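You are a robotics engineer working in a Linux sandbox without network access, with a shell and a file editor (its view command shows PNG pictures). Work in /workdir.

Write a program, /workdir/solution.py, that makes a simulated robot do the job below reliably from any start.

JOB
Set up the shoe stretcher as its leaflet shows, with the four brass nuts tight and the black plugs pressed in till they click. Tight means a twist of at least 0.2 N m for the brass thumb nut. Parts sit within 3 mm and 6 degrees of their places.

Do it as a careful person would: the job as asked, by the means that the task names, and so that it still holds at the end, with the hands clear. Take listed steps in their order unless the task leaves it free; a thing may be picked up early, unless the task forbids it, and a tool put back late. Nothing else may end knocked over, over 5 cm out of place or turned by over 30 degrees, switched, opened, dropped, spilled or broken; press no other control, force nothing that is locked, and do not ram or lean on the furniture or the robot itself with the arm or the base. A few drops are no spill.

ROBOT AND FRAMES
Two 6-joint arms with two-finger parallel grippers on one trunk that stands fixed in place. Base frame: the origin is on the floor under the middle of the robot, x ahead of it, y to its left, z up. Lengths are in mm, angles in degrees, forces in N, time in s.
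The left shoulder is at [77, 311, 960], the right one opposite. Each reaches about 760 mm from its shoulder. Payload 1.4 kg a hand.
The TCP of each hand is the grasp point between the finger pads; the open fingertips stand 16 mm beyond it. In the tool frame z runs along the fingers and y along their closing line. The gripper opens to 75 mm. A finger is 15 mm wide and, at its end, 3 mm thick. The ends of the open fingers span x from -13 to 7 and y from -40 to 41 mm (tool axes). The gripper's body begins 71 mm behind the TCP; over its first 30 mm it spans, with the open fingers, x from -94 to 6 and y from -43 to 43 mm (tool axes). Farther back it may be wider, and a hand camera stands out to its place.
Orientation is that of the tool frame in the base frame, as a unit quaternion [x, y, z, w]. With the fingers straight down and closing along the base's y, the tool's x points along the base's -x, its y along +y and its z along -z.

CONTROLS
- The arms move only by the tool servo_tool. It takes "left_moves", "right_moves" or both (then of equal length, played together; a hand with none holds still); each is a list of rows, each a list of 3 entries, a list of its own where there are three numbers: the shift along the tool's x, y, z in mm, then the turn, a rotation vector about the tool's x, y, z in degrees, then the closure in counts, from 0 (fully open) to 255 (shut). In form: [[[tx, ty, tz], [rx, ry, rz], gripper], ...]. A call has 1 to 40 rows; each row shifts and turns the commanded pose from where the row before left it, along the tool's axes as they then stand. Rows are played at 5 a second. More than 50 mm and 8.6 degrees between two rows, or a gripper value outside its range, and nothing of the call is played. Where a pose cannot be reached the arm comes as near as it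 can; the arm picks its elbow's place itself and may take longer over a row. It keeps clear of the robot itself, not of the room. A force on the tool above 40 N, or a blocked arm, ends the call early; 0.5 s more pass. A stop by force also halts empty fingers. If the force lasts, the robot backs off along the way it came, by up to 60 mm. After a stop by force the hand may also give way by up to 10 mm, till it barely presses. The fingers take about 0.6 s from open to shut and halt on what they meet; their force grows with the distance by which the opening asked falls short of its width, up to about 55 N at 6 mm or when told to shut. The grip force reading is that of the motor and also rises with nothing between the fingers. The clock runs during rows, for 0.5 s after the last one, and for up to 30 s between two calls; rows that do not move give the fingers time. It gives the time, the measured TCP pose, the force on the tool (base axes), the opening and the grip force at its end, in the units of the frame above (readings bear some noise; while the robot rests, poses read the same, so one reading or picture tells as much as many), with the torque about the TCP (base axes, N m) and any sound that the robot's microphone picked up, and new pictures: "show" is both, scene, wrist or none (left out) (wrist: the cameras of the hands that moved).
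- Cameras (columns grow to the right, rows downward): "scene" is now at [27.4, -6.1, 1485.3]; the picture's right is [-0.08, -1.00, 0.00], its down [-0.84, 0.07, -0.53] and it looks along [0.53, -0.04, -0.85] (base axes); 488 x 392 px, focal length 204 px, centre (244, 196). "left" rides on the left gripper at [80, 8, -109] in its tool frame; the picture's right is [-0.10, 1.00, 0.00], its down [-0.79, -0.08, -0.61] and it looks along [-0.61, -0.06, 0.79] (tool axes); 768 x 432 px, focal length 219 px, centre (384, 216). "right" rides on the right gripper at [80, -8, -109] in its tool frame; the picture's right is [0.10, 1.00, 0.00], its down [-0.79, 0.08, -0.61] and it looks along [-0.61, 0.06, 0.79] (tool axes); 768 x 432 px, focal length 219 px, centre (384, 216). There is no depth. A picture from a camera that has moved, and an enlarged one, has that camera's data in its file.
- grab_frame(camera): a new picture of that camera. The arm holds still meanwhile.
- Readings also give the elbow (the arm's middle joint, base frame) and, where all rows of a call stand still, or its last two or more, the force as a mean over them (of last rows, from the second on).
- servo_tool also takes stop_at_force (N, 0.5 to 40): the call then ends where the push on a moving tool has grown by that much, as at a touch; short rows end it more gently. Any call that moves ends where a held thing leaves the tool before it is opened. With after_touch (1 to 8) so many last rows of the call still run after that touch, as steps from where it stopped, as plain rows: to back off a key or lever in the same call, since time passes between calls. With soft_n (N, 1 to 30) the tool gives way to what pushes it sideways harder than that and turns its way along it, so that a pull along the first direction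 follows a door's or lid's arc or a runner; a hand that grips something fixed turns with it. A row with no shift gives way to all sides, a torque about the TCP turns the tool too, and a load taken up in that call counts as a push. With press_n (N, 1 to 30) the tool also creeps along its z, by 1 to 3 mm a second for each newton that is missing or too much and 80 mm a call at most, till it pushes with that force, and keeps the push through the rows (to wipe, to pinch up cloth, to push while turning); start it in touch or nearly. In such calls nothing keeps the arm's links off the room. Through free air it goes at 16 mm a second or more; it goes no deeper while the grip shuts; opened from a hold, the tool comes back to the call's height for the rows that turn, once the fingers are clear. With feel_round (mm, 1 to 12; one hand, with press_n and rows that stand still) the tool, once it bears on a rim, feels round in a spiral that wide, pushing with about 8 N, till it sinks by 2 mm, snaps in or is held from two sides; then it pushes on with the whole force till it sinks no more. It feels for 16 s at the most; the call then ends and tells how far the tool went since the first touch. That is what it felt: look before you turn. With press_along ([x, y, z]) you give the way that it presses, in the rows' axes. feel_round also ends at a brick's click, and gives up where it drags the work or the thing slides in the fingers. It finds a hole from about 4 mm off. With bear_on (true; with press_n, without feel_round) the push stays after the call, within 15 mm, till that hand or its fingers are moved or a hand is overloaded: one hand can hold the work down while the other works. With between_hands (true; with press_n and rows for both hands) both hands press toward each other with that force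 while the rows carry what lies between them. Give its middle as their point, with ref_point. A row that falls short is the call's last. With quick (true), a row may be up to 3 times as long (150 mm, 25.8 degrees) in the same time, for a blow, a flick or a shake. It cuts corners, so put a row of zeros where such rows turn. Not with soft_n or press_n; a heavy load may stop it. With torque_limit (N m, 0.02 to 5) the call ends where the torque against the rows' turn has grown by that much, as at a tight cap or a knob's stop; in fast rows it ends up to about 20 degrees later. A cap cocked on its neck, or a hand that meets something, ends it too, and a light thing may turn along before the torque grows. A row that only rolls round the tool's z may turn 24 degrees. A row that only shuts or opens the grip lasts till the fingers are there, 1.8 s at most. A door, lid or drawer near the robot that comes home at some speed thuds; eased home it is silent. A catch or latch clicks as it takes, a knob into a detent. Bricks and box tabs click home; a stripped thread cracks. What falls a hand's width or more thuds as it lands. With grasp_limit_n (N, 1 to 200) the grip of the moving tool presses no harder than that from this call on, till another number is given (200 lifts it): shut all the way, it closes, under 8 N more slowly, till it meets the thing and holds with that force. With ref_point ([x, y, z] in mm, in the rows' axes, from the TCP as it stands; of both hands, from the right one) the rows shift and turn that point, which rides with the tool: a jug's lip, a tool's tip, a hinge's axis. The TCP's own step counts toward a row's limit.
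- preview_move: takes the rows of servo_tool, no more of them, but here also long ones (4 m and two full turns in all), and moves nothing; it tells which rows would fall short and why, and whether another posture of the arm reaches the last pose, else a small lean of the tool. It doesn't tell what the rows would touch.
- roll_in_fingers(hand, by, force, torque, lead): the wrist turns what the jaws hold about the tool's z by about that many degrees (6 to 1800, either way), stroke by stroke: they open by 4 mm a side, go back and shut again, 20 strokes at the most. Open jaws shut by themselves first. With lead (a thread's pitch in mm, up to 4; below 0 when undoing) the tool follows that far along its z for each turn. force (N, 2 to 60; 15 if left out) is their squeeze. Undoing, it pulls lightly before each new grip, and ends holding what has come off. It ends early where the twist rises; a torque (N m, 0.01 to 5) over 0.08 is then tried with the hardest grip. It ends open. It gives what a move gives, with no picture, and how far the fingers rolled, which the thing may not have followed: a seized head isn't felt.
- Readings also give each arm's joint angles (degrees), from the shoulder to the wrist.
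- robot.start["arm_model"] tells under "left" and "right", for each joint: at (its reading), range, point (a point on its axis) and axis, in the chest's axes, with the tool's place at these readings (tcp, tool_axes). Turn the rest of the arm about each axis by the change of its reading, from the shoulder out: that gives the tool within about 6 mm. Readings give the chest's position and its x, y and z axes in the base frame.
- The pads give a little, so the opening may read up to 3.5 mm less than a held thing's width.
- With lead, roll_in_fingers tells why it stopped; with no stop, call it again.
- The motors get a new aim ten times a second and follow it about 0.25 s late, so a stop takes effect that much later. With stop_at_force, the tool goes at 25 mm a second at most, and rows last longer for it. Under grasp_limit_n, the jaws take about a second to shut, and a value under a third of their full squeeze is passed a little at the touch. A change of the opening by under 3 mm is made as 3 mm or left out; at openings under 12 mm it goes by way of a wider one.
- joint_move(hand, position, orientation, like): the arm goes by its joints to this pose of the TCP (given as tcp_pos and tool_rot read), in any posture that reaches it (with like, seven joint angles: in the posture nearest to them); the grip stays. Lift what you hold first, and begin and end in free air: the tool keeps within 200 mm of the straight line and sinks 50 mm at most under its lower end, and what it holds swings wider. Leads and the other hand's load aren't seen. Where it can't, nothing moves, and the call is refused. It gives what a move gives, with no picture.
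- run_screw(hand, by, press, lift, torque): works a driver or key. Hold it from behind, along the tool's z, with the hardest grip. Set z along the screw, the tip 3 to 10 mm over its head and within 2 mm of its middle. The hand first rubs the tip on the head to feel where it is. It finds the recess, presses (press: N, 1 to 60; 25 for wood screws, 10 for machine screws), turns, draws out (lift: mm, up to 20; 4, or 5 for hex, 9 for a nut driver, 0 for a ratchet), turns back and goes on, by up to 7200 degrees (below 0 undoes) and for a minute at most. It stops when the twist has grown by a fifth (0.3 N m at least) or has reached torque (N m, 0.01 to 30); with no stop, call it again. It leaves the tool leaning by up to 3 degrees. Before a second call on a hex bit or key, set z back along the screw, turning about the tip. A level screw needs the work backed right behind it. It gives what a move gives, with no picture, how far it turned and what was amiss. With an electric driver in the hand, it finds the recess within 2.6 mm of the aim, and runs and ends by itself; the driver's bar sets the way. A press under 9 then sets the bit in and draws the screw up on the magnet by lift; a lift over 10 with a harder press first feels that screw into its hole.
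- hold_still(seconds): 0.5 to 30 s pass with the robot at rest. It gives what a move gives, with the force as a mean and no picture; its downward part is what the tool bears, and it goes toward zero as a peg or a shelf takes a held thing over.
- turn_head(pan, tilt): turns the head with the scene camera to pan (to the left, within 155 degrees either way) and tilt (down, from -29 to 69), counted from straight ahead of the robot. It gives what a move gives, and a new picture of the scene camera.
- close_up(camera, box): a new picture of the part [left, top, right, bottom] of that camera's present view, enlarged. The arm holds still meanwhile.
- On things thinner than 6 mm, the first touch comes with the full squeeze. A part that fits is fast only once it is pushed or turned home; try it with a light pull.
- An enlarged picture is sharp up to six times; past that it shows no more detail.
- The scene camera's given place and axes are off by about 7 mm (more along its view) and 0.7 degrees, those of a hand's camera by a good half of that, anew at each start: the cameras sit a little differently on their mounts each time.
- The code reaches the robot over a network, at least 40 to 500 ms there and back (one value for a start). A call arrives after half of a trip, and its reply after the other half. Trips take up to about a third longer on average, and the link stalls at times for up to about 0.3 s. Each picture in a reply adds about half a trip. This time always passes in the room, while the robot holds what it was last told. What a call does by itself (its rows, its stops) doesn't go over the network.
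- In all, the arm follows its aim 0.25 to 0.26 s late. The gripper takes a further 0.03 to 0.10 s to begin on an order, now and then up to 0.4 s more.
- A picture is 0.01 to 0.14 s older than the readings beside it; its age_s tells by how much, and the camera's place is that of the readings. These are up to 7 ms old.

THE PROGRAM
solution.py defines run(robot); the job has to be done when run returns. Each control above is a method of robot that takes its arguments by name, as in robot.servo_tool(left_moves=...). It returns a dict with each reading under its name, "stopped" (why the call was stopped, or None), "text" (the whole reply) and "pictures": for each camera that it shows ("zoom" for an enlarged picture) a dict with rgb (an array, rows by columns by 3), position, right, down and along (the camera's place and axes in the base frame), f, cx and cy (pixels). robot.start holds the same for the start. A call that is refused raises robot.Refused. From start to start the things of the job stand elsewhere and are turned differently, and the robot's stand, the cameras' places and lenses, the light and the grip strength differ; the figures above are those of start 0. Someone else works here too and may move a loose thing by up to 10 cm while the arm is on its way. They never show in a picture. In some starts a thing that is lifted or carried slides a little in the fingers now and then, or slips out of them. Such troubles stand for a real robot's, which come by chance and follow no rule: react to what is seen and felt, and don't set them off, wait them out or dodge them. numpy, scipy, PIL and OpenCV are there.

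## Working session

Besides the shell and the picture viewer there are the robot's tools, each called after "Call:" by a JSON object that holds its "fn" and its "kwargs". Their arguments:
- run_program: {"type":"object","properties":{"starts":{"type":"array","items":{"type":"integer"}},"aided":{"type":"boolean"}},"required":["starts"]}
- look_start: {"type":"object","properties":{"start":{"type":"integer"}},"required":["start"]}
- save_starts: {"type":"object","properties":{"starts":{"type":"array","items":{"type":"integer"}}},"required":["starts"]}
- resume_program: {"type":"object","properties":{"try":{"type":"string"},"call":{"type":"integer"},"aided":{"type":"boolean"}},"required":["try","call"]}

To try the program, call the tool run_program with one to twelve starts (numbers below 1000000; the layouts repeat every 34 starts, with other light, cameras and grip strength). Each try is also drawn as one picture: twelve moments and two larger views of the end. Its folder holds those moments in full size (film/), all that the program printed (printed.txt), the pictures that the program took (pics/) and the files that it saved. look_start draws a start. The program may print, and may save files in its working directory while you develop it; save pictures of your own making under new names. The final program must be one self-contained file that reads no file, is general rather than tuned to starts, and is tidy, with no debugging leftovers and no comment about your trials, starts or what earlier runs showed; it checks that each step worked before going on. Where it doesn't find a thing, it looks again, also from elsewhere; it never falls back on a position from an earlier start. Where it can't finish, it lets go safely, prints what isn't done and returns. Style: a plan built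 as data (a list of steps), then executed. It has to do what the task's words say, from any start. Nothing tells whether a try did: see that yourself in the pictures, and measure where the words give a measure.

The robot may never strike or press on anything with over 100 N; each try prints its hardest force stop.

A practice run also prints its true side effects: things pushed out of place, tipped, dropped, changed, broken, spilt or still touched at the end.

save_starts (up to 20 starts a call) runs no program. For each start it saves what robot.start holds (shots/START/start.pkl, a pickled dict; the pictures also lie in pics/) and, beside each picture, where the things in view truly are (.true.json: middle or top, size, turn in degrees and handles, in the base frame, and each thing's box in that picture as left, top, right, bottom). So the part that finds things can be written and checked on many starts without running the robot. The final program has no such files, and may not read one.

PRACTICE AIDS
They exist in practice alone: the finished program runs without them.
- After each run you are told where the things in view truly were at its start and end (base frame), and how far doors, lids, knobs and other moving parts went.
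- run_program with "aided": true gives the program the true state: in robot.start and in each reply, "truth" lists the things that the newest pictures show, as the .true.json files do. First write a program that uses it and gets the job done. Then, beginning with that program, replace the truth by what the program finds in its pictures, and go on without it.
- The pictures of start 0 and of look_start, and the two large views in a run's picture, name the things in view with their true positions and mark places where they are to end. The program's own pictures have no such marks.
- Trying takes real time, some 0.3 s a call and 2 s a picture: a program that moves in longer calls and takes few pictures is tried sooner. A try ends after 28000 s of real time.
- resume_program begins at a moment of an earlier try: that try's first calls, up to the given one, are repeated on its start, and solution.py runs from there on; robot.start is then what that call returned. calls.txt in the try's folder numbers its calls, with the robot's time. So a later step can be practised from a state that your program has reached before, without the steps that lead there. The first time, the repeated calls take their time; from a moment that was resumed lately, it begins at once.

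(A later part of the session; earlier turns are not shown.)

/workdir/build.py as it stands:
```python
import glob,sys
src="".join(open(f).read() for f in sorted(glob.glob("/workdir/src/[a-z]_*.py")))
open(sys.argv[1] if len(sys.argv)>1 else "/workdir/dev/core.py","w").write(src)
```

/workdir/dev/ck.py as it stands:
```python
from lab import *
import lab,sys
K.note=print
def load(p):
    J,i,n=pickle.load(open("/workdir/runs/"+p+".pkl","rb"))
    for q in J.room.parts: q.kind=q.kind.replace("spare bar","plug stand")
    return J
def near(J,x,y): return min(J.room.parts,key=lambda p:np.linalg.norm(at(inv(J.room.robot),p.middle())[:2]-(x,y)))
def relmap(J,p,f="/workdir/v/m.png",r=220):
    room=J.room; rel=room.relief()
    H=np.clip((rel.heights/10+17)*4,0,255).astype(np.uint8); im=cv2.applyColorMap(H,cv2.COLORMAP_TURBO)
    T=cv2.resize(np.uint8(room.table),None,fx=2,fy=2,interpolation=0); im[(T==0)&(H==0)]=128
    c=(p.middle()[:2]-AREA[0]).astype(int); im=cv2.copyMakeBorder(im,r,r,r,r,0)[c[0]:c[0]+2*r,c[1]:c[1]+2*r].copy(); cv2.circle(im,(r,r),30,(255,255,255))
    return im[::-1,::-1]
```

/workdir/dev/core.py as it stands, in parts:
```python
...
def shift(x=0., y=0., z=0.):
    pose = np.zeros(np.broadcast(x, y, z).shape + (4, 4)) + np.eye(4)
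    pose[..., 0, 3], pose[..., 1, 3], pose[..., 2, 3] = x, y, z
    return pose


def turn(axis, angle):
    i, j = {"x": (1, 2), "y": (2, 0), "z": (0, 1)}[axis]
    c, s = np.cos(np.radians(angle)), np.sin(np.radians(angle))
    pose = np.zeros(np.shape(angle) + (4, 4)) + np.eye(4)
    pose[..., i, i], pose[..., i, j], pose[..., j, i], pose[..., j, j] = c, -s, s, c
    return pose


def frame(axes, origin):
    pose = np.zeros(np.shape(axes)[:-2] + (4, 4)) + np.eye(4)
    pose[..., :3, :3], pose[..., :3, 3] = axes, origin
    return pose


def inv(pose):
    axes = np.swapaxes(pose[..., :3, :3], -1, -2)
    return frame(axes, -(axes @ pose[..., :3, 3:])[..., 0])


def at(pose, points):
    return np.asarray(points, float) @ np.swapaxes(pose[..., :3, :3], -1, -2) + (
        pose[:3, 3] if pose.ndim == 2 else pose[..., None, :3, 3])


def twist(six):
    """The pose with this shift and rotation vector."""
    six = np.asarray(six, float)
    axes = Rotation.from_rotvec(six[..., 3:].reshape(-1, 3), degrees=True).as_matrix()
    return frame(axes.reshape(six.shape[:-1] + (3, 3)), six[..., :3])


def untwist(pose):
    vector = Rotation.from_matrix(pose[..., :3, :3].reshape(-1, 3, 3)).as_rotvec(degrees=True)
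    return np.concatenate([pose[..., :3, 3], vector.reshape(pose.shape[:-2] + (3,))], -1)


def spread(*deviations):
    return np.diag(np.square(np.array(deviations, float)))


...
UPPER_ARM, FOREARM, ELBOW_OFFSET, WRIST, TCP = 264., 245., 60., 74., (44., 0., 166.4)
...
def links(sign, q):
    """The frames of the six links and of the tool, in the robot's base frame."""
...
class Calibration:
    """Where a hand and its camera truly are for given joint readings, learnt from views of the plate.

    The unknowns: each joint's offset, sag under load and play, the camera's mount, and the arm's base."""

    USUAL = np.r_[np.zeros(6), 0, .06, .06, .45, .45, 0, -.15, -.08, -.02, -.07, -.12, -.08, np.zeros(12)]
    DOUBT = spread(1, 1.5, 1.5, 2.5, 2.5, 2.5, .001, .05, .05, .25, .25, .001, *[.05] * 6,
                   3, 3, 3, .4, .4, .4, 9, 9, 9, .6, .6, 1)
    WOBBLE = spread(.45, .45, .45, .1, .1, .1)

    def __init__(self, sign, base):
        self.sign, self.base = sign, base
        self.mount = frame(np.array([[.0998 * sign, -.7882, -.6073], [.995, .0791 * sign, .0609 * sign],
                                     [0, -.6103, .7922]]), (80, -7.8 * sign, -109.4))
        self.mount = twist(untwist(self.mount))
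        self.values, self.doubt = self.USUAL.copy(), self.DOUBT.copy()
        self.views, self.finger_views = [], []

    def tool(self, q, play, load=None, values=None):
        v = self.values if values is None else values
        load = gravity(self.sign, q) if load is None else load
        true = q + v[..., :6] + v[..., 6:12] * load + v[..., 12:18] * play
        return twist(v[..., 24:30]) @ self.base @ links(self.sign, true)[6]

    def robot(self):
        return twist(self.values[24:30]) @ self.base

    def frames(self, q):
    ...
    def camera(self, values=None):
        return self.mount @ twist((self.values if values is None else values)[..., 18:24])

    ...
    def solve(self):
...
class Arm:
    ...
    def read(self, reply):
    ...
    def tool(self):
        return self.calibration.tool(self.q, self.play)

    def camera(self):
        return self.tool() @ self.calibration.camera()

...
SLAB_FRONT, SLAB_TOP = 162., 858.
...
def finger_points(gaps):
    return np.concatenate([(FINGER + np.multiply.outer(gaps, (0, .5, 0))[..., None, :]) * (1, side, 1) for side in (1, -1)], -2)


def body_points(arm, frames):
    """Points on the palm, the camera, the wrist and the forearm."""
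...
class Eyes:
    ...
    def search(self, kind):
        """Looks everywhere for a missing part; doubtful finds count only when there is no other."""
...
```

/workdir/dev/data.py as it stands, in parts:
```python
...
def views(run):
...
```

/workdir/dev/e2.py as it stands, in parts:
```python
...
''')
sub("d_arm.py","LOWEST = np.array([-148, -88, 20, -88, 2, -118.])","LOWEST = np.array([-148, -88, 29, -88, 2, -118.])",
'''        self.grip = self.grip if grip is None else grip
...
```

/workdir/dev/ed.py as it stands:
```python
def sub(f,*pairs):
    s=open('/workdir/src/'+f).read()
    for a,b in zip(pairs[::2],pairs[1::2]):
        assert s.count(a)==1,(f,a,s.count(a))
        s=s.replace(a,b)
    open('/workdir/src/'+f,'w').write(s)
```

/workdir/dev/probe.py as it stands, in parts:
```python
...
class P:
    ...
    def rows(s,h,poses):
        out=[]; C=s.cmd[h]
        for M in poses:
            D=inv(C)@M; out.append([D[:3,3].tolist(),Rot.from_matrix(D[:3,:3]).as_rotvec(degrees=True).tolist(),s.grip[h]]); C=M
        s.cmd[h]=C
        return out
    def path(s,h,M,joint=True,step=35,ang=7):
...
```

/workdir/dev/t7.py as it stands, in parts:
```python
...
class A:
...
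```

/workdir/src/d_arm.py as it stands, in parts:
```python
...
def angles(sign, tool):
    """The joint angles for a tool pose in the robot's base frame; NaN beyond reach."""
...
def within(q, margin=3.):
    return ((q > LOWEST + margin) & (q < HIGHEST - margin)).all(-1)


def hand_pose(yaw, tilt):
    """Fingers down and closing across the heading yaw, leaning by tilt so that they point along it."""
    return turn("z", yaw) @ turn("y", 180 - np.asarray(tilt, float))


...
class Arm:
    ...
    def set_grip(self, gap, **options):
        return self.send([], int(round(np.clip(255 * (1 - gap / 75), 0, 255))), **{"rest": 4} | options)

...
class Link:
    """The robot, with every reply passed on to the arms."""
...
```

View /workdir/v/m.png

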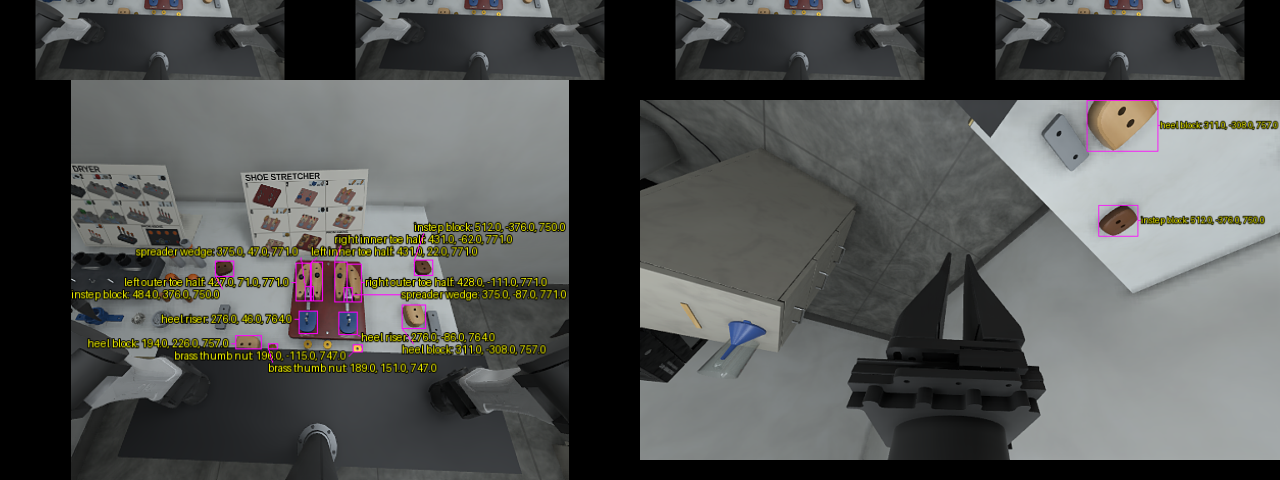

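View /workdir/v/m2.png

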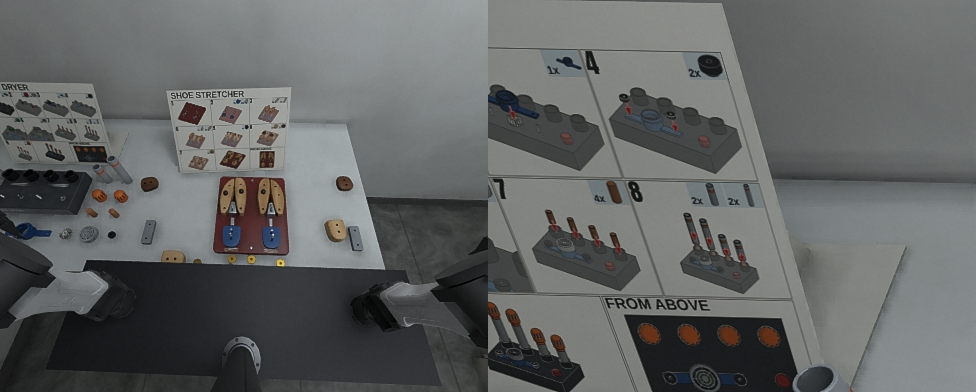

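```bash
cd /workdir/dev; cat > t14.py <<'E'
from ck import *
import glob,re
for d in sorted(glob.glob("/workdir/runs/05[01]_start*")):
    cks=sorted(glob.glob(d+"/ck/s*.pkl"),key=lambda f:int(re.findall(r"s(\d+)\.pkl",f)[0]))
    J,i,n=pickle.load(open(cks[-1],"rb"))
    for arm in J.arms:
        c=arm.calibration; PL=inv(c.base); T=shift(round((PL[0,3]-375)/50)*50+375,round((PL[1,3]+70)/50)*50-70,757)
        def chi(c):
            q,play,load,pose,root=(np.array(x) for x in zip(*c.views))
            m=(root@untwist(c.tool(q,play,load)@c.camera()@pose)[...,None])[...,0]
            return (m**2).sum(1).mean()
        off=untwist(T@c.robot()); a=chi(c); v=c.values.copy()
        c2=copy.copy(c); c2.base=inv(T); c2.DOUBT=c.DOUBT.copy(); c2.DOUBT[24:30,24:30]=spread(.5,.5,.5,.05,.05,.05); c2.values=c.USUAL.copy(); [c2.solve() for _ in range(4)]
        print(d[-11:],arm.name[0],len(c.views),"seen",(PL-T)[:2,3],"base",off,"chi %.1f -> %.1f"%(a,chi(c2)),v[:6],c2.values[:6],c2.values[18:21])
E
python3 t14.py
```

```text
/050_start1 l 12 seen [ -5.1 -15.7] base [ 3.7  5.   0.7  0.4 -0.6  0.8] chi 4.7 -> 12.8 [ 0.9 -0.1 -0.2 -2.6  0.3 -2. ] [ 0.6 -2.5  1.4 -2.5  0.6 -1.8] [4.2 0.7 1.7]
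/050_start1 r 8 seen [ -5.1 -15.7] base [-14.  -12.   -5.6  -0.5  -0.8  -0. ] chi 3.2 -> 166.4 [-0.3 -0.  -1.6 -4.7 -1.5 -0.4] [ 0.8 -6.6  6.3 -7.6 -0.9 -0. ] [2.5 2.8 0.6]
050_start12 l 8 seen [-5.9 -0.1] base [23.2  6.8 -5.8  0.4 -0.4 -0.3] chi 4.9 -> 39.5 [-0.4  0.2 -0.5  4.  -0.6 -1.3] [-0.7  4.5 -4.6  4.9 -0.1 -1.9] [ 2.7 -0.9  1.9]
050_start12 r 11 seen [-5.9 -0.1] base [11.2 -3.5 -6.8 -0.5 -0.8 -0.1] chi 4.0 -> 10.7 [ 0.5  0.  -0.4 -0.9  1.9 -1.8] [ 0.9 -0.6  0.2 -1.5  2.4 -1.7] [-3.   3.9 -1.1]
050_start13 l 22 seen [-6.1  4.3] base [21.2 10.4 -1.2  0.4 -0.8 -0.5] chi 5.4 -> 14.8 [-0.8  0.7  0.1  1.6 -1.4  0.9] [-0.8  1.3 -1.1  2.1 -0.8  0.6] [ 4.7  3.4 -3.5]
050_start13 r 19 seen [-6.1  4.3] base [18.8 -7.3 -5.1 -0.4 -0.6 -0.4] chi 10.0 -> 15.0 [-0.2 -0.2 -0.5  1.7 -1.7 -0.9] [-0.9  0.7 -1.1  1.6 -1.2 -1.2] [1.8 0.7 2. ]
050_start14 l 19 seen [6.1 1.3] base [32.5  1.4 -3.9  0.1 -1.3 -0.4] chi 2.7 -> 17.2 [-0.9  0.6 -0.1  2.5 -1.2 -1. ] [-0.9  1.8 -1.7  2.6 -0.4 -1.3] [ 2.2 -1.9 -4.4]
050_start14 r 18 seen [6.1 1.3] base [ 8.4 -7.  -4.5 -0.3 -0.9  0.2] chi 3.9 -> 9.6 [-0.  -0.1 -0.6 -1.1 -0.3 -1.2] [ 0.3 -1.2  0.5 -1.6  0.3 -1.2] [-0.7 -1.9 -0.6]
050_start15 l 6 seen [ -6.3 -10. ] base [-10.3   4.1  -1.    0.5  -0.6   1.6] chi 1.9 -> 125.9 [ 0.9  0.2 -1.  -6.  -0.4  0.4] [ 1.6 -4.3  5.2 -8.   0.6  1.8] [-0.4 -5.   0.6]
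050_start15 r 13 seen [ -6.3 -10. ] base [24.5 -9.6 -6.6 -0.4 -0.8  0.6] chi 6.6 -> 30.7 [-1.4  0.2 -0.5  3.8 -1.8  2.1] [-1.6  2.4 -2.8  4.  -1.2  1.4] [-0.   3.7  2.6]
/050_start3 l 8 seen [9.3 8.4] base [21.3  4.4 -6.2  0.2 -0.9 -0.8] chi 1.3 -> 14.6 [-1.   0.1 -0.2  2.4 -0.2  0.8] [-0.9  1.4 -1.5  2.2  0.5  0.2] [ 1.9 -3.   2.6]
/050_start3 r 8 seen [9.3 8.4] base [11.6  5.3 -0.8  0.2 -0.6  0. ] chi 2.8 -> 4.9 [ 0.2  0.3 -1.   1.5  1.5 -1.9] [ 0.2  0.2 -1.4  1.3  1.7 -1.9] [ 1.3 -4.2 -1.7]
/050_start6 l 9 seen [-7.3  4.2] base [20.5  4.7 -5.8  0.1 -1.1 -0.2] chi 2.9 -> 9.0 [-0.5  0.1 -0.9  1.6 -0.8  1.5] [-0.6  0.1 -0.8  1.1 -0.2  1.2] [-0.9 -1.7 -3.2]
/050_start6 r 10 seen [-7.3  4.2] base [12.8 -1.7 -4.6 -0.1 -0.7 -0.4] chi 2.7 -> 5.1 [ 0.4 -0.3 -0.1 -0.5  0.5  1.9] [ 0.1 -0.7  0.3 -1.1  0.9  1.9] [ 1.3 -0.9  4.4]
/050_start7 l 13 seen [8.1 7.7] base [-2.3  0.9 -1.5  0.1 -0.4 -0.4] chi 2.0 -> 4.5 [-0.1 -0.1 -0.4 -1.7  0.7 -3.4] [ 0.8 -0.9  0.3 -2.   0.9 -3.1] [-1.2  0.2  2.9]
/050_start7 r 15 seen [8.1 7.7] base [12.1  2.3 -2.9  0.  -0.9 -0.1] chi 1.5 -> 4.0 [ 0.1  0.1 -0.8 -0.6  0.2 -1.3] [ 0.2 -0.6 -0.5 -0.9  0.4 -1.2] [ 0.4  3.8 -0.9]
/051_start1 l 11 seen [ -5.1 -15.7] base [ 4.5  4.5 -0.2  0.4 -0.6  0.8] chi 3.5 -> 13.0 [ 0.9  0.1 -0.3 -2.4  0.2 -2. ] [ 0.6 -2.3  1.4 -2.6  0.6 -1.8] [4.2 0.8 1.4]
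/051_start1 r 8 seen [ -5.1 -15.7] base [-15.1 -11.3  -4.8  -0.5  -0.7  -0.1] chi 2.2 -> 135.9 [-0.3 -0.2 -1.2 -5.  -1.5 -0.5] [ 0.7 -6.8  6.8 -8.  -0.9  0. ] [2.6 2.7 0.7]
051_start12 l 14 seen [-5.9 -0.1] base [27.2  1.9 -5.5  0.1 -0.6 -0.3] chi 6.3 -> 42.5 [-0.4  0.6 -0.6  4.2 -0.5 -1.4] [-0.6  4.2 -3.8  4.6 -0.1 -1.8] [ 2.6 -0.6  2. ]
051_start12 r 14 seen [-5.9 -0.1] base [12.5 -1.3 -7.5 -0.4 -0.9 -0.2] chi 3.5 -> 9.7 [ 0.5 -0.2 -0.2 -0.8  1.9 -1.9] [ 0.8 -0.3  0.4 -1.5  2.3 -1.8] [-3.1  3.9 -1.1]
051_start13 l 23 seen [-6.2  4.3] base [28.9  6.  -1.3  0.2 -1.2 -0.5] chi 5.7 -> 19.7 [-0.8  0.7  0.4  1.5 -1.4  0.9] [-0.8  1.1 -1.1  2.1 -0.8  0.6] [ 4.7  3.3 -3.3]
051_start13 r 19 seen [-6.2  4.3] base [22.8 -4.7 -5.4 -0.2 -0.9 -0.3] chi 8.2 -> 13.1 [-0.2 -0.1 -0.4  1.8 -1.7 -0.8] [-0.8  0.9 -1.2  1.7 -1.1 -1. ] [1.7 0.8 1.9]
051_start14 l 19 seen [6.1 1.3] base [32.6  5.8 -4.8  0.3 -1.3 -0.5] chi 4.9 -> 33.7 [-0.8  0.3  0.3  2.5 -1.3 -1. ] [-1.   1.9 -1.5  2.7 -0.4 -1.3] [ 2.6 -1.8 -4.5]
051_start14 r 26 seen [6.1 1.3] base [ 8.9 -6.7 -3.5 -0.3 -0.9  0.2] chi 3.5 -> 8.1 [ 0.   0.2 -0.4 -1.3 -0.3 -1.1] [ 0.2 -0.9  0.1 -1.6  0.1 -1.2] [-0.8 -1.6 -0.7]
051_start15 l 8 seen [ -6.3 -10. ] base [-9.5  2.9 -3.1  0.5 -0.6  1.6] chi 2.1 -> 122.7 [ 0.9  0.2 -1.1 -5.6 -0.4  0.4] [ 1.4 -4.8  4.9 -7.6  0.4  1.6] [-0.6 -5.5  0.8]
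051_start15 r 12 seen [ -6.3 -10. ] base [ 23.  -10.5  -6.3  -0.4  -0.7   0.7] chi 5.2 -> 29.8 [-1.3  0.1 -0.6  3.8 -1.8  2.1] [-1.5  2.4 -2.9  4.1 -1.2  1.3] [0.2 3.7 2.5]
/051_start3 l 7 seen [9.3 8.4] base [17.4  7.1 -6.3  0.3 -0.7 -0.8] chi 1.6 -> 13.2 [-1.  -0.2 -0.6  2.6 -0.2  1.1] [-0.9  1.  -1.5  2.3  0.5  0.4] [ 2.6 -3.4  4.1]
/051_start3 r 8 seen [9.3 8.4] base [10.7  5.  -0.9  0.2 -0.5 -0. ] chi 2.7 -> 4.9 [ 0.1 -0.1 -0.8  1.3  1.5 -2. ] [ 0.2  0.  -1.3  1.3  1.7 -1.9] [ 1.2 -4.1 -1.7]
/051_start6 l 14 seen [-7.4  4.2] base [24.2  3.4 -5.1  0.1 -1.3 -0.2] chi 3.6 -> 9.5 [-0.5  0.3 -0.6  1.4 -0.8  1.5] [-0.5  0.1 -0.8  1.  -0.2  1.2] [-0.9 -1.6 -3.3]
/051_start6 r 15 seen [-7.4  4.2] base [ 9.2 -4.9 -3.2 -0.2 -0.5 -0.3] chi 2.8 -> 4.6 [ 0.4 -0.1 -0.2 -0.8  0.5  2. ] [ 0.1 -0.5  0.1 -1.   0.8  1.9] [ 1.3 -1.   4.5]
/051_start7 l 14 seen [8.  7.7] base [-1.6  0.3 -0.3  0.1 -0.4 -0.4] chi 2.1 -> 4.7 [-0.1 -0.1 -0.1 -1.8  0.6 -3.4] [ 0.8 -1.   0.3 -1.9  0.8 -3.1] [-0.9 -0.1  3.5]
/051_start7 r 14 seen [8.  7.7] base [12.8  1.3 -3.1 -0.  -0.9 -0.2] chi 1.6 -> 4.9 [ 0.   0.3 -0.8 -0.5  0.1 -1.4] [ 0.1 -0.5 -0.5 -0.9  0.4 -1.3] [ 0.4  3.8 -0.8]
```

```bash
cd /workdir/dev; cat > t15.py <<'E'
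from ck import *
import glob,re
D=[]
for d in sorted(glob.glob("/workdir/runs/051_start*")+glob.glob("/workdir/runs/049_start*")):
    cks=sorted(glob.glob(d+"/ck/s*.pkl"),key=lambda f:int(re.findall(r"s(\d+)\.pkl",f)[0]))
    J,i,n=pickle.load(open(cks[-1],"rb"))
    for arm in J.arms:
        c=arm.calibration; PL=inv(c.base); T=shift(round((PL[0,3]-375)/50)*50+375,round((PL[1,3]+70)/50)*50-70,757)
        D.append((d[-11:]+arm.name[0],c.sign,c.mount,T,[np.array(x) for x in zip(*c.views)],[np.array(x) for x in zip(*c.finger_views)]))
pickle.dump(D,open("/tmp/D.pkl","wb"))
E
python3 t15.py; cat > t16.py <<'E'
from core import *
import pickle
np.set_printoptions(precision=1,suppress=True,linewidth=220)
D=pickle.load(open("/tmp/D.pkl","rb"))
def chain(sign,q,extra,where):
    steps=(shift(60,-300*sign,960)@turn("z",sign*q[...,0]),shift(x=20)@turn("y",q[...,1]),shift(z=UPPER_ARM)@turn("y",q[...,2]),shift(-ELBOW_OFFSET,0,FOREARM)@turn("y",q[...,3]),shift(z=WRIST)@turn("x",sign*(q[...,4]-90)),turn("z",sign*q[...,5]),shift(*TCP))
    F=shift(60,-300*sign,960)@twist(extra)@inv(shift(60,-300*sign,960)) if where==0 else np.eye(4)
    for k,s in enumerate(steps):
        F=F@s
        if where==k+1: F=F@twist(extra)
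    return F
def fit(d,where,rot=.01):
    name,sign,mount,T,(q,play,load,pose,root),fv=d
    U=Calibration.USUAL.copy(); P=Calibration.DOUBT.copy(); P[24:,24:]=spread(15,15,15,rot,rot,rot); P[:6,:6]=spread(*[3]*6); prior=np.linalg.inv(P); v=U.copy()
    for it in range(5):
        V=(v+np.vstack([np.zeros(30),.01*np.eye(30)]))[:,None]
        cam=mount@twist(V[...,18:24])
        m=(root@untwist(inv(T)@chain(sign,q+V[...,:6]+V[...,6:12]*load+V[...,12:18]*play,V[...,24:30],where)@cam@pose)[...,None])[...,0]
        if fv: m=np.concatenate([m,(fv[1]@untwist(cam@fv[0])[...,None])[...,0]],1)
        S=((m[1:]-m[0])/.01).reshape(30,-1).T
        v=v-np.linalg.solve(prior+S.T@S,S.T@m[0].ravel()+prior@(v-U))
    return (m[0,:len(q)]**2).sum(1).mean(),v
if __name__=="__main__":
  for where in range(8):
    R=[fit(d,where) for d in D]; print(where,"mean chi %.1f"%np.mean([r[0] for r in R]),np.array([r[0] for r in R]))
  for d in D:
    c,v=fit(d,0); print(d[0],"%.1f"%c,v[:6],v[6:12].round(2)*10,v[24:27])
E
python3 t16.py
```

```text
0 mean chi 8.0 [ 8.6  8.7 10.9  8.2  4.4  4.8  8.8  5.5  4.9 12.7  8.2  6.7  9.7  6.3  7.   8.5  7.5  6.4  8.1 11.6 13.1 10.5 16.3 10.6  6.1 10.9  5.   3.3  8.6  4.9  3.5  5.9]
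1 mean chi 16.2 [10.7  8.7 11.1  9.  10.1  4.7 66.7  6.4 13.3 12.8  9.1  6.8 20.4  9.2  7.2 15.3 13.7 35.5 28.4 13.3 23.9 12.2 41.1 17.3 43.6 23.2  9.3  4.9 10.   5.3  6.6  7.2]
2 mean chi 19.4 [11.7  9.  11.6  9.4 12.3  5.  85.9  6.9 18.4 13.2  9.3  8.3 23.7 11.2  7.7 19.8 14.6 57.7 35.4 13.5 25.2 12.8 45.6 17.5 56.5 29.4 11.6  5.6 10.9  5.5  9.   7.3]
3 mean chi 18.5 [11.8  8.9 10.9  8.8 10.5  5.9 79.8  6.6 18.  13.   9.   7.9 24.5 10.6  7.7 18.  14.6 46.7 40.7 13.4 28.4 14.1 43.  17.  48.7 25.1 11.7  5.1 10.7  5.2  8.3  7.2]
4 mean chi 22.9 [16.6  9.  11.7  9.6 15.   5.1 92.8  7.1 21.1 12.7  9.3  8.6 40.9 11.3  8.4 26.8 16.  91.2 48.3 12.9 28.9 13.9 42.8 19.9 74.6 30.7 11.   5.5 10.4  5.5  8.3  7.4]
5 mean chi 24.5 [ 18.5   8.4   9.8   7.9  17.5   3.3 112.2   6.8  19.1   9.5   7.9   8.3  51.8   8.    8.9  27.1  13.7  99.9  46.4   9.8  29.9  16.5  45.9  15.3  92.5  37.3  14.7   5.3  11.3   5.    9.3   6.3]
6 mean chi 28.4 [ 20.    9.1  12.3   8.9  16.    4.1 121.8   7.   26.4  11.5   7.    9.1  55.6  11.1  10.1  35.7  16.2 130.8  56.3  15.8  34.7  17.4  47.5  20.8 105.4  37.5  15.2   5.2  11.9   5.4  12.    9.9]
7 mean chi 28.4 [ 20.    9.1  12.3   8.9  16.    4.1 121.8   7.   26.4  11.5   7.    9.1  55.6  11.1  10.1  35.7  16.2 130.8  56.3  15.8  34.7  17.4  47.5  20.8 105.4  37.5  15.2   5.2  11.9   5.4  12.    9.9]
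/049_start0l 8.6 [ 0.1 -0.4 -0.4 -1.7  1.4  1.2] [0.  0.3 0.2 2.7 3.1 0. ] [-8.9 -2.7 -2.4]
/049_start0r 8.7 [ 0.1 -1.   0.1  0.4  1.6  4.5] [0.  0.3 0.5 4.3 3.7 0. ] [ 1.3 -0.3 -3.3]
049_start10l 10.9 [-0.5 -1.1  0.3 -1.2 -1.  -0.6] [0.  0.5 0.7 4.3 3.8 0. ] [-2.4  0.5  0.5]
049_start10r 8.2 [-0.2 -0.3 -0.5 -0.4  0.6  0.1] [0.  0.4 0.7 4.4 6.5 0. ] [-4.   0.7  0.7]
049_start11l 4.4 [-0.1 -0.4 -0.4 -2.2  1.1  1.3] [0.  0.4 0.3 4.5 6.8 0. ] [-11.6  -1.5   1.7]
049_start11r 4.8 [-0.1 -0.9 -0.6 -0.1 -0.1 -1.6] [0.  0.6 0.5 4.  0.6 0. ] [-1.2  0.2 -4.9]
/049_start2l 8.8 [-0.1 -0.2 -0.9  7.2  0.9 -0.3] [0.  0.2 0.9 4.3 1.5 0. ] [27.3 -3.  -7.8]
/049_start2r 5.5 [-0.4 -1.   0.   0.5 -0.3 -3.1] [0.  0.5 0.8 6.  4.6 0. ] [ 2.6  2.2 -1.1]
/049_start4l 4.9 [ 0.4 -0.7 -0.7 -1.8  1.1  3.1] [0.  0.5 0.5 4.3 6.1 0. ] [-9.5  2.  -0.3]
/049_start4r 12.7 [-0.4 -0.1  0.  -0.2 -0.3 -3.4] [ 0.   0.2 -0.3  3.3 -1.   0. ] [-1.   1.4 -3.4]
/049_start5l 8.2 [ 0.1 -0.5 -0.3 -0.1  0.6  3.4] [0.  0.3 0.5 5.2 4.6 0. ] [-1.   2.3  0. ]
/049_start5r 6.7 [ 0.1 -0.5 -0.7  1.3  0.9 -0.9] [0.  0.3 0.7 4.4 2.2 0. ] [ 3.5  0.5 -2.7]
/049_start8l 9.7 [ 0.6  0.4 -0.3  5.3  2.2 -2.4] [0.  0.1 0.1 4.4 6.2 0. ] [18.7 -0.7 -4. ]
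/049_start8r 6.3 [-0.  -0.6 -0.6 -1.5  1.   1.3] [0.  0.4 0.8 5.4 4.8 0. ] [-7.5  0.   0.6]
/049_start9l 7.0 [ 0.3 -0.4 -0.3  1.3  1.5  3.7] [ 0.   0.4 -0.1  2.9  3.6  0. ] [ 4.5  0.7 -1.5]
/049_start9r 8.5 [-0.4 -0.4 -1.1  3.1 -0.3 -2.1] [0.  0.3 1.7 4.4 4.1 0. ] [10.6  1.8 -3.2]
/051_start1l 7.5 [ 0.1 -0.3 -0.4 -2.3  0.7 -2.2] [0.  0.3 0.7 5.7 6.7 0. ] [-9.7 -2.1  2. ]
/051_start1r 6.4 [-0.3  0.2 -1.  -5.3 -0.8 -0.7] [0.  0.2 0.3 3.8 4.7 0. ] [-27.4  -3.1   0.8]
051_start12l 8.1 [-0.1  0.2 -0.6  4.1 -0.2 -1.6] [0.  0.1 1.2 2.7 3.8 0. ] [17.9 -1.3 -3.2]
051_start12r 11.6 [ 0.3 -0.9  0.1 -0.8  2.5 -2.2] [ 0.   0.6 -0.1  1.8  3.1  0. ] [-3.4  5.9 -4.5]
051_start13l 13.1 [-0.4 -0.6  0.9  1.5 -0.8  0.8] [0.  0.4 0.6 3.3 7.7 0. ] [10.9  0.4  1.5]
051_start13r 10.5 [-0.5 -0.5 -0.2  1.7 -1.1 -0.9] [0.  0.2 0.7 3.6 8.9 0. ] [ 6.6 -0.7 -3. ]
051_start14l 16.3 [-0.4 -0.7  0.5  2.5 -0.4 -1. ] [0.  0.4 0.3 4.1 3.9 0. ] [13.3 -1.  -1.9]
051_start14r 10.6 [ 0.1  0.  -1.  -1.3  0.4 -1.1] [0.  0.2 1.3 3.3 0.1 0. ] [-6.6 -2.  -0.3]
051_start15l 6.1 [-0.6  0.8 -1.  -5.8  0.3  0.3] [ 0.  -0.  -0.   2.6  1.9  0. ] [-28.3  -2.9   1.4]
051_start15r 10.9 [-0.7 -0.7 -0.7  4.  -1.2  1.9] [0.  0.7 0.8 5.3 5.8 0. ] [13.9 -1.9 -4. ]
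/051_start3l 5.0 [-0.1 -0.7 -0.6  2.6  0.5  1. ] [0.  0.9 0.7 3.6 4.1 0. ] [ 8.8  1.1 -3.5]
/051_start3r 3.3 [ 0.1 -0.8 -0.6  1.3  1.7 -2. ] [0.  0.8 0.8 5.3 6.4 0. ] [ 2.5  2.7 -0.6]
/051_start6l 8.6 [-0.3 -0.8 -0.6  1.3 -0.2  1.3] [0.  0.3 1.2 5.1 4.9 0. ] [ 3.8  0.9 -2.8]
/051_start6r 4.9 [ 0.1 -0.3 -0.2 -0.8  0.9  1.9] [ 0.   0.4  0.6  3.4 -0.5  0. ] [-1.6 -0.8 -1.3]
/051_start7l 3.5 [ 0.3 -0.2 -0.4 -1.9  0.9 -3.5] [0.  0.4 1.  3.2 1.5 0. ] [-6.2 -2.2  1.5]
/051_start7r 5.9 [-0.2 -0.5 -1.1 -0.4  0.5 -1.6] [0.  0.4 1.3 4.7 0.1 0. ] [-3.9  2.5 -2.3]
```

```bash
cd /workdir/dev; sed -i 's/spread(15,15,15,rot,rot,rot)/spread(15,15,15,*rot)/; s/rot=.01/rot=(.01,.01,.01)/' t16.py; python3 - <<'E'
from t16 import *
np.set_printoptions(precision=2)
for rot in ((.01,.01,.01),(.01,.01,1),(1,.01,1),(.01,1,1),(1,1,1)):
    R=[fit(d,0,rot) for d in D]; V=np.array([r[1] for r in R]); S=np.array([d[1] for d in D])
    print(rot,"chi %.2f"%np.mean([r[0] for r in R]),"median %.2f"%np.median([r[0] for r in R]))
    if rot[0]==1 and rot[1]==1 or rot==(.01,.01,1):
        print("  mean",V.mean(0)); print("  mean*sign",(V*S[:,None]).mean(0)[[0,4,5,25,27,29]]); print("  sd  ",V.std(0))
        X=np.c_[np.ones(len(V)),V[:,1:4],V[:,4]*S,V[:,0]*S,V[:,5]*S]
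        for k in (24,25,26):
            c=np.linalg.lstsq(X,V[:,k],rcond=None)[0]; print("  ",k,c,(V[:,k]-X@c).std())
E
```

```text
(0.01, 0.01, 0.01) chi 8.00 median 8.16
(0.01, 0.01, 1) chi 8.00 median 8.16
  mean [-0.09 -0.43 -0.41  0.32  0.45 -0.16  0.    0.04  0.06  0.41  0.39  0.   -0.13 -0.04 -0.04 -0.06 -0.15 -0.09  0.71 -0.67 -0.22 -0.24  0.07  0.05  0.37 -0.02 -1.6  -0.   -0.01 -0.  ]
  mean*sign [-0.04 -0.09 -0.46  0.58 -0.01 -0.01]
  sd   [ 0.28  0.42  0.46  2.69  0.94  2.08  0.    0.02  0.04  0.1   0.24  0.    0.03  0.03  0.02  0.03  0.03  0.02  2.24  2.52  3.15  0.14  0.23  0.22 11.64  2.01  2.3   0.01  0.    0.03]
   24 [ 0.28 -0.29  3.24  4.21  0.15  0.6   0.08] 1.2153056843329886
   25 [-0.34 -0.6   0.56  0.11  1.34 -2.65 -0.57] 0.9932919508015354
   26 [-0.73  0.42  1.1  -0.63 -0.25  0.27  0.1 ] 1.5036773914907156
(1, 0.01, 1) chi 5.41 median 5.55
(0.01, 1, 1) chi 4.39 median 3.85
(1, 1, 1) chi 4.23 median 3.54
  mean [-0.07  0.22 -0.51  0.32 -0.02 -0.05  0.    0.04  0.06  0.42  0.58  0.   -0.13 -0.06 -0.02 -0.06 -0.13 -0.09  0.72 -0.54 -0.26 -0.18  0.07  0.05  0.32 -0.11 -1.88 -0.03 -0.85 -0.  ]
  mean*sign [-0.03 -0.12 -0.44 -0.14 -0.13 -0.01]
  sd   [ 0.29  0.43  0.41  2.68  1.04  2.08  0.    0.01  0.03  0.09  0.27  0.    0.03  0.03  0.02  0.02  0.03  0.02  2.23  2.53  3.17  0.16  0.22  0.23 11.51  1.97  2.34  0.23  0.38  0.03]
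   24 [ 1.18  0.54  4.53  4.15  0.01 -0.07 -0.  ] 0.8669355360820402
   25 [ 0.02  0.04  0.71  0.11  2.11 -4.86 -0.66] 0.8320130196387067
   26 [-1.03  0.99  1.65 -0.7   0.48 -2.67  0.03] 1.4947397828707576
```

```bash
cd /workdir/dev; cp core.py /tmp/core_old.py; cat > e5.py <<'E'
from ed import sub
sub("d_arm.py",'''    USUAL = np.r_[np.zeros(6), 0, .06, .06, .45, .45, 0, -.15, -.08, -.02, -.07, -.12, -.08, np.zeros(12)]
    DOUBT = spread(1, 1.5, 1.5, 2.5, 2.5, 2.5, .001, .05, .05, .25, .25, .001, *[.05] * 6,
                   3, 3, 3, .4, .4, .4, 9, 9, 9, .6, .6, 1)
''','''    USUAL = np.r_[0, .2, -.5, 0, 0, 0, 0, .04, .06, .42, .55, 0, -.14, -.06, -.02, -.06, -.13, -.09,
                  0, 0, 0, -.15, 0, 0, 1, 0, -1, 0, -.85, 0]
    DOUBT = spread(.5, .7, .6, 3.5, 1.5, 2.5, .001, .03, .05, .15, .3, .001, *[.04] * 6,
                   3, 3, 3.5, .3, .35, .35, 10, 10, 2.5, .35, .5, 1)
''',
'''and the arm's base."""''','''and the arm's base.
    The arm is set up so that its offsets leave the hand's home place as read, which ties the base to them."""''',
'''        self.values, self.doubt = self.USUAL''','''        self.tie = np.array([(0, -4.9 * sign, 0), (.5, 0, 1), (4.5, 0, 1.6), (4.15, 0, -.7), (0, 2.3 * sign, 0), (0, -.7 * sign, 0)])
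        self.values, self.doubt = self.USUAL''',
'''        return twist(v[..., 24:30]) @ self.base @ links(self.sign, true)[6]

    def robot(self):
        return twist(self.values[24:30]) @ self.base
''','''        return self.robot(v) @ links(self.sign, true)[6]

    def robot(self, values=None):
        v, shoulder = self.values if values is None else values, shift(60, -300 * self.sign, 960)
        return self.base @ shoulder @ frame(np.eye(3) + 0 * v[..., :1, None], v[..., :6] @ self.tie) @ twist(v[..., 24:30]) @ inv(shoulder)
''')
E
python3 e5.py; cd ..; python3 build.py; cd dev; cat > t17.py <<'E'
import sys; sys.path.insert(0,"/tmp")
import core_old as O, core as N, pickle, glob, re, numpy as np
from core import *
np.set_printoptions(precision=1,suppress=True,linewidth=220)
out=[]
for d in sorted(glob.glob("/workdir/runs/051_start*")+glob.glob("/workdir/runs/049_start*")):
    cks=sorted(glob.glob(d+"/ck/s*.pkl"),key=lambda f:int(re.findall(r"s(\d+)\.pkl",f)[0]))
    J,i,n=pickle.load(open(cks[-1],"rb")); J0=pickle.load(open(d+"/ck/s2.pkl","rb"))[0]
    for arm,a0 in zip(J.arms,J0.arms):
        c=arm.calibration; n0=len(a0.calibration.views); cs=[]
        for M,n in ((O,n0),(N,n0),(O,99),(N,99)):
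            k=M.Calibration(c.sign,c.base); k.views=c.views[:n]; k.finger_views=c.finger_views; [k.solve() for _ in range(4)]; cs.append(k)
        q,play,load,pose,root=(np.array(x) for x in zip(*c.views))
        chi=[((root@untwist(k.tool(q,play,load)@k.camera()@pose)[...,None])[...,0]**2).sum(1) for k in cs]
        Q=np.array([(0,80,45,0,90,0),(-10,25,125,40,90,0),(-15,55,75,20,90,60),(50,50,85,40,90,-50)],float)
        P=[k.tool(Q,0*Q)[:,:3,3] for k in cs]
        out.append([np.mean(x[n0:]) if len(x)>n0 else np.nan for x in chi[:2]]+[x.mean() for x in chi[2:]]+list(np.abs(P[0]-P[2])[:,2])+list(np.abs(P[1]-P[3])[:,2])+list((P[2]-P[3])[:,2]))
out=np.array(out); print(np.nanmean(out,0)); print(np.nanmedian(out,0)); print(np.nanmax(np.abs(out),0))
E
python3 t17.py
```

```text
[12.8 11.5  4.4  4.3  0.9  0.4  0.7  0.5  0.7  0.3  0.5  0.4  0.1  0.2  0.4 -0. ]
[12.6 11.1  3.7  3.7  0.8  0.2  0.5  0.5  0.7  0.2  0.5  0.3  0.2  0.2  0.3  0. ]
[30.1 24.7  8.2  7.9  3.5  1.3  3.1  1.4  2.   1.2  2.2  1.1  1.1  0.6  1.1  0.5]
```

```bash
cd /workdir/dev; python3 - <<'E'
from ed import sub
sub("d_arm.py",'''        return self.base @ shoulder @ frame(np.eye(3) + 0 * v[..., :1, None], v[..., :6] @ self.tie) @ twist(v[..., 24:30]) @ inv(shoulder)''',
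'''        return self.base @ shoulder @ shift(*np.moveaxis(v[..., :6] @ self.tie, -1, 0)) @ twist(v[..., 24:30]) @ inv(shoulder)''')
E
cd ..; python3 build.py; cp solution.py dev/stub.py; cat > solution.py <<'E'
import sys; sys.path.insert(0,"/workdir/dev")
from lab import *
def run(robot):
    L=Link(robot); arm=L.arms["left"]; rng=np.random.default_rng(1); out=[]
    for gap in (75,30):
        arm.set_grip(gap); n=0
        while n<70:
            end=shift(150,rng.uniform(60,330),rng.uniform(755,800))@hand_pose(rng.uniform(-180,180),rng.uniform(-30,45))
            poses=[shift(130,0,120)@end,shift(130)@end]+[shift(x)@end for x in np.arange(125,-1,-5.)]
            q=angles(arm.sign,np.array(poses))
            fr=links(arm.sign,np.nan_to_num(q)); pts=np.concatenate([body_points(arm,fr),at(fr[6],finger_points(float(gap)))],-2)
            d=np.maximum(pts[...,0]-SLAB_FRONT,pts[...,2]-SLAB_TOP).min(-1); k=np.argmax(d<-6)
            if k<7 or not within(q[:k+1],4).all(): continue
            n+=1; poses=poses[:k+1]; cur=arm.command; rows=[]
            for p in list(links(arm.sign,arm.q+np.array([.25,.5,.75])[:,None]*(q[0]-arm.q))[6])+poses:
                s=untwist(inv(cur)@p); rows.append([s[:3].tolist(),s[3:].tolist(),arm.grip]); cur=p
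            try: r=robot.preview_move(left_moves=rows)
            except robot.Refused as e: print("refused",e); continue
            if n<3: print(r["text"][:900])
            out.append((gap,np.array(poses),r["text"]))
    pickle.dump(out,open("prev.pkl","wb"))
E
```

```text
(no output)
```

Call:
{"fn": "run_program", "kwargs": {"starts": [3]}}

```text
start 3: the program ran to its end; ended at 33 s after 142 calls; force stops 0; side effects: none; picture: runs/052_start3/film.png
truly, at the start (base frame, mm): left outer toe half middle [462.0, 230.0, 753.0], turned -97.0 degrees; left inner toe half middle [440.0, 148.0, 753.0], turned -88.0 degrees; spreader wedge middle [201.0, 284.0, 753.0], turned -59.0 degrees; instep block middle [393.0, 369.0, 750.0], turned -4.0 degrees; heel riser middle [201.0, 176.0, 746.0], turned -146.0 degrees; heel block middle [310.0, 243.0, 757.0], turned 59.0 degrees; right outer toe half middle [443.0, -274.0, 753.0], turned -92.0 degrees; right inner toe half middle [448.0, -208.0, 753.0], turned -90.0 degrees; spreader wedge middle [194.0, -368.0, 753.0], turned -72.0 degrees; instep block middle [403.0, -389.0, 750.0], turned -74.0 degrees; heel riser middle [267.0, -192.0, 746.0], turned 31.0 degrees; heel block middle [245.0, -292.0, 757.0], turned -92.0 degrees; pressure plug middle [279.0, 400.0, 749.0], turned 119.0 degrees; pressure plug middle [591.0, 429.0, 749.0], turned 96.0 degrees; brass thumb nut middle [199.0, -69.0, 747.0], turned 143.0 degrees; brass thumb nut middle [499.0, 298.0, 747.0], turned -44.0 degrees
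truly, at the end (base frame, mm): left outer toe half middle [462.0, 230.0, 753.0], turned -97.0 degrees; left inner toe half middle [440.0, 148.0, 753.0], turned -88.0 degrees; spreader wedge middle [201.0, 284.0, 753.0], turned -59.0 degrees; instep block middle [393.0, 369.0, 750.0], turned -4.0 degrees; heel riser middle [201.0, 176.0, 746.0], turned -146.0 degrees; heel block middle [310.0, 243.0, 757.0], turned 59.0 degrees; right outer toe half middle [443.0, -274.0, 753.0], turned -92.0 degrees; right inner toe half middle [448.0, -208.0, 753.0], turned -90.0 degrees; spreader wedge middle [194.0, -368.0, 753.0], turned -72.0 degrees; instep block middle [403.0, -389.0, 750.0], turned -74.0 degrees; heel riser middle [267.0, -192.0, 746.0], turned 31.0 degrees; heel block middle [245.0, -292.0, 757.0], turned -92.0 degrees; pressure plug middle [279.0, 400.0, 749.0], turned 119.0 degrees; pressure plug middle [591.0, 429.0, 749.0], turned 96.0 degrees; brass thumb nut middle [199.0, -69.0, 747.0], turned 143.0 degrees; brass thumb nut middle [499.0, 298.0, 747.0], turned -44.0 degrees
left hand would fall short: row 17, 18 (row 17: the arm would meet the robot's body; short by 7.0 mm and 0.0 degrees; no clear posture reaches the last pose from here; it does with the tool turned by [-5.0, 14.0, -1.0] degrees about the base axes)
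left hand would fall short: row 3, 4, 5, 6, 7, 8, 9, 10, 11, 12, 13 (row 3: the arm would meet the other arm; short by 12.0 mm and 12.0 degrees; no clear posture reaches the last pose from here; it does with the tool turned by [-7.0, 13.0, 2.0] degrees about the base axes)
left hand would fall short: row 20, 21 (row 20: the arm would meet the robot's body; short by 5.0 mm and 0.0 degrees; no clear posture reaches the last pose from here; it does with the tool turned by [-8.0, 12.0, 4.0] degrees about the base axes)
left hand would fall short: row 17, 18 (row 17: the arm would meet the robot's body; short by 4.0 mm and 0.0 degrees; no clear posture reaches the last pose from here; it does with the tool turned by [-4.0, 14.0, 2.0] degrees about the base axes)
```

```bash
cd /workdir; cp dev/stub.py solution.py; cd dev; cat > t18.py <<'E'
from t7 import *
import re
np.set_printoptions(precision=0,suppress=True,linewidth=200)
out=pickle.load(open("/workdir/runs/052_start3/prev.pkl","rb")); arm=A("left",np.eye(4)); R=[]
nb=len(body_points(arm,links(-1,PARKED))); names=["palm"]*70+["cam"]*27+["stalk"]*6+["cyl"]*16+["ball"]*30+["j5"]*18+["fore"]*32
for gap,poses,t in out:
    m=re.search(r"row (\d+): the arm would meet the robot's body",t)
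    if "other arm" in t: continue
    k=int(m.group(1))-4 if m else len(poses)
    if k<2: print("early",t[:200]); continue
    q=angles(-1,poses[min(k,len(poses)-1)]); fr=links(-1,q); pts=np.concatenate([body_points(arm,fr),at(fr[6],finger_points(float(gap)))],-2)
    dd=np.maximum(pts[...,0]-SLAB_FRONT,pts[...,2]-SLAB_TOP); i=dd.argmin()
    R.append((names[i] if i<nb else "finger",gap,dd[i],m is not None,at(inv(fr[6]),pts[i]),pts[i][[0,2]]-(162,858)))
pickle.dump(R,open("/tmp/R.pkl","wb"))
for nm in set(r[0] for r in R):
    for gap in (75,30):
        rr=[r for r in R if r[0]==nm and r[1]==gap]
        if rr: print(nm,gap,"first refused at d:",np.sort([r[2] for r in rr if r[3]]),"never:",sum(not r[3] for r in rr))
for r in sorted(R,key=lambda r:-r[2])[:14]: print(r[0],r[1],"%.0f"%r[2],r[4],r[5])
E
python3 t18.py
```

```text
palm 30 first refused at d: [-11. -10. -10.  -8.  -7.  -6.  -6.  -6.  -6.  -6.  -5.  -5.  -5.  -5.  -5.  -5.  -5.  -5.  -5.  -5.  -5.  -5.  -5.  -5.  -4.  -4.  -4.  -4.  -4.  -4.  -4.  -4.  -4.  -4.  -4.  -4.  -4.  -3.  -3.
  -3.  -3.  -3.  -3.  -3.  -3.  -2.  -2.  -2.   0.] never: 0
finger 75 first refused at d: [-9. -6. -6. -6. -6. -5. -5. -4. -4. -4. -4. -4. -4. -4. -3. -3. -3. -3. -3. -3. -2. -2. -2. -2. -2. -2. -2. -1. -1. -1. -1. -1. -1. -1. -1. -1. -1. -1. -0. -0. -0. -0.  0.  0.  1.  1.  1.  1.  1.
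  1. 10.] never: 3
finger 30 first refused at d: [-7. -5. -5. -2. -0.  1.  1. 28.] never: 2
cam 75 first refused at d: [-6. -5. -5. -3. -0.  2.  3.] never: 0
cam 30 first refused at d: [-6. -6. -4.  8. 13.] never: 1
finger 30 28 [  6. -18.  13.] [ 28. -70.]
cam 30 13 [  90.   -4. -100.] [-49.  13.]
finger 75 10 [ 6. 41. 13.] [ 10. -82.]
cam 30 8 [  90.   -4. -100.] [-62.   8.]
cam 75 3 [  90.   -4. -100.] [-64.   3.]
cam 75 2 [  90.   -4. -100.] [-59.   2.]
finger 30 1 [-66. -38. -51.] [1. 1.]
finger 75 1 [-87. -60. -50.] [-6.  1.]
finger 30 1 [-94. -39. -52.] [-2.  1.]
finger 75 1 [  6. -61. -55.] [  1. -48.]
finger 75 1 [  6. -61. -55.] [  1. -47.]
finger 75 1 [  6. -61. -55.] [  1. -40.]
finger 75 1 [  6. -62. -55.] [  1. -29.]
finger 75 1 [  6. -62. -55.] [  1. -42.]
```

```bash
cd /workdir/dev; python3 - <<'E'
from core import *
import glob,pickle,re
np.set_printoptions(precision=0,suppress=True,linewidth=200)
for d in sorted(glob.glob("/workdir/runs/04[89]_start*")+glob.glob("/workdir/runs/05[01]_start*")):
    try: L=pickle.load(open(d+"/log.pkl","rb")); J=pickle.load(open(sorted(glob.glob(d+"/ck/s*.pkl"))[0],"rb"))[0]
    except Exception as e: continue
    B=J.arms[0].calibration.base; T=open(d+"/notes.txt").read().split("\n")
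    for i,l in enumerate(L):
        if l.get("stopped") and "left the tool" in l["stopped"]:
            h="left" if "left hand" in l["stopped"] else "right"
            g=[m for m in L[:i] if m["kw"].get("grasp_limit_n")==200][-1]
            what=[t for t in T if t.startswith(str(l["n"]+2)) and "TROUBLE" in t][:1]
            print(d[-11:],l["n"],"picked at",at(B,g[h+"_tcp_pos"]),"fell at",at(B,l[h+"_tcp_pos"]),"after %.0f s"%(l["clock"]-g["clock"]),what[0][12:45] if what else "")
E
cd ..; grep -h " in \[" runs/05[01]*/notes.txt runs/049*/notes.txt | awk '{print}' | sed 's/\[ */[/' | awk '{printf "%s ", $5}'
```

```text
049_start10 254 picked at [ 40. 232.   9.] fell at [ 32. 108. 102.] after 4 s fit the outer toe half (left stre
049_start10 315 picked at [  48. -269.    6.] fell at [  47. -268.   32.] after 2 s fit the outer toe half (right str
/049_start2 592 picked at [-206.  493.   11.] fell at [-186.  513.  174.] after 5 s fit the heel block (right stretch
/049_start4 521 picked at [ 256. -381.    4.] fell at [ 182. -386.  132.] after 6 s fit the instep block (right stret
/049_start8 194 picked at [  86. -188.    5.] fell at [  85. -187.   28.] after 2 s fit the inner toe half (right str
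/049_start9 626 picked at [ 193. -339.   10.] fell at [ 117. -333.   46.] after 5 s fit the instep block (right stret
050_start13 624 picked at [216. 353.  10.] fell at [224. 353.  61.] after 3 s fit the instep block (left stretc
050_start13 655 picked at [200. 354.  12.] fell at [118. 350.  52.] after 7 s fit the instep block (left stretc
051_start12 76 picked at [ -86. -163.    5.] fell at [ -92. -169.   47.] after 4 s it the heel riser (right stretche
051_start12 118 picked at [  12. -337.    8.] fell at [   8. -338.   30.] after 2 s fit the spreader wedge (left stre
051_start13 589 picked at [ 220. -325.    9.] fell at [  18. -335.   52.] after 6 s stand a plug in the outer toe hal
/051_start7 423 picked at [222. 357.   4.] fell at [243. 326. 287.] after 6 s stand a plug in the outer toe hal
1.4 3.1 1.9 2.6 3.7 2.1 2.5 4.1 2.8 2.6 1.1 2.8 2.3 1.1 1.3 4.8 1.7 1.4 2.6 2.3 3.5 4.3 2.1 2.4 1. 1.5 3.3 2.1 4. 4.1 2.9 3.3 3.1 3.3 5.1 4.2 2.1 2.2 0.7 1.9 5.7 2.6 4.2 2.9 6.1 5.1 1.9 3.8 3.4 2.7 
```

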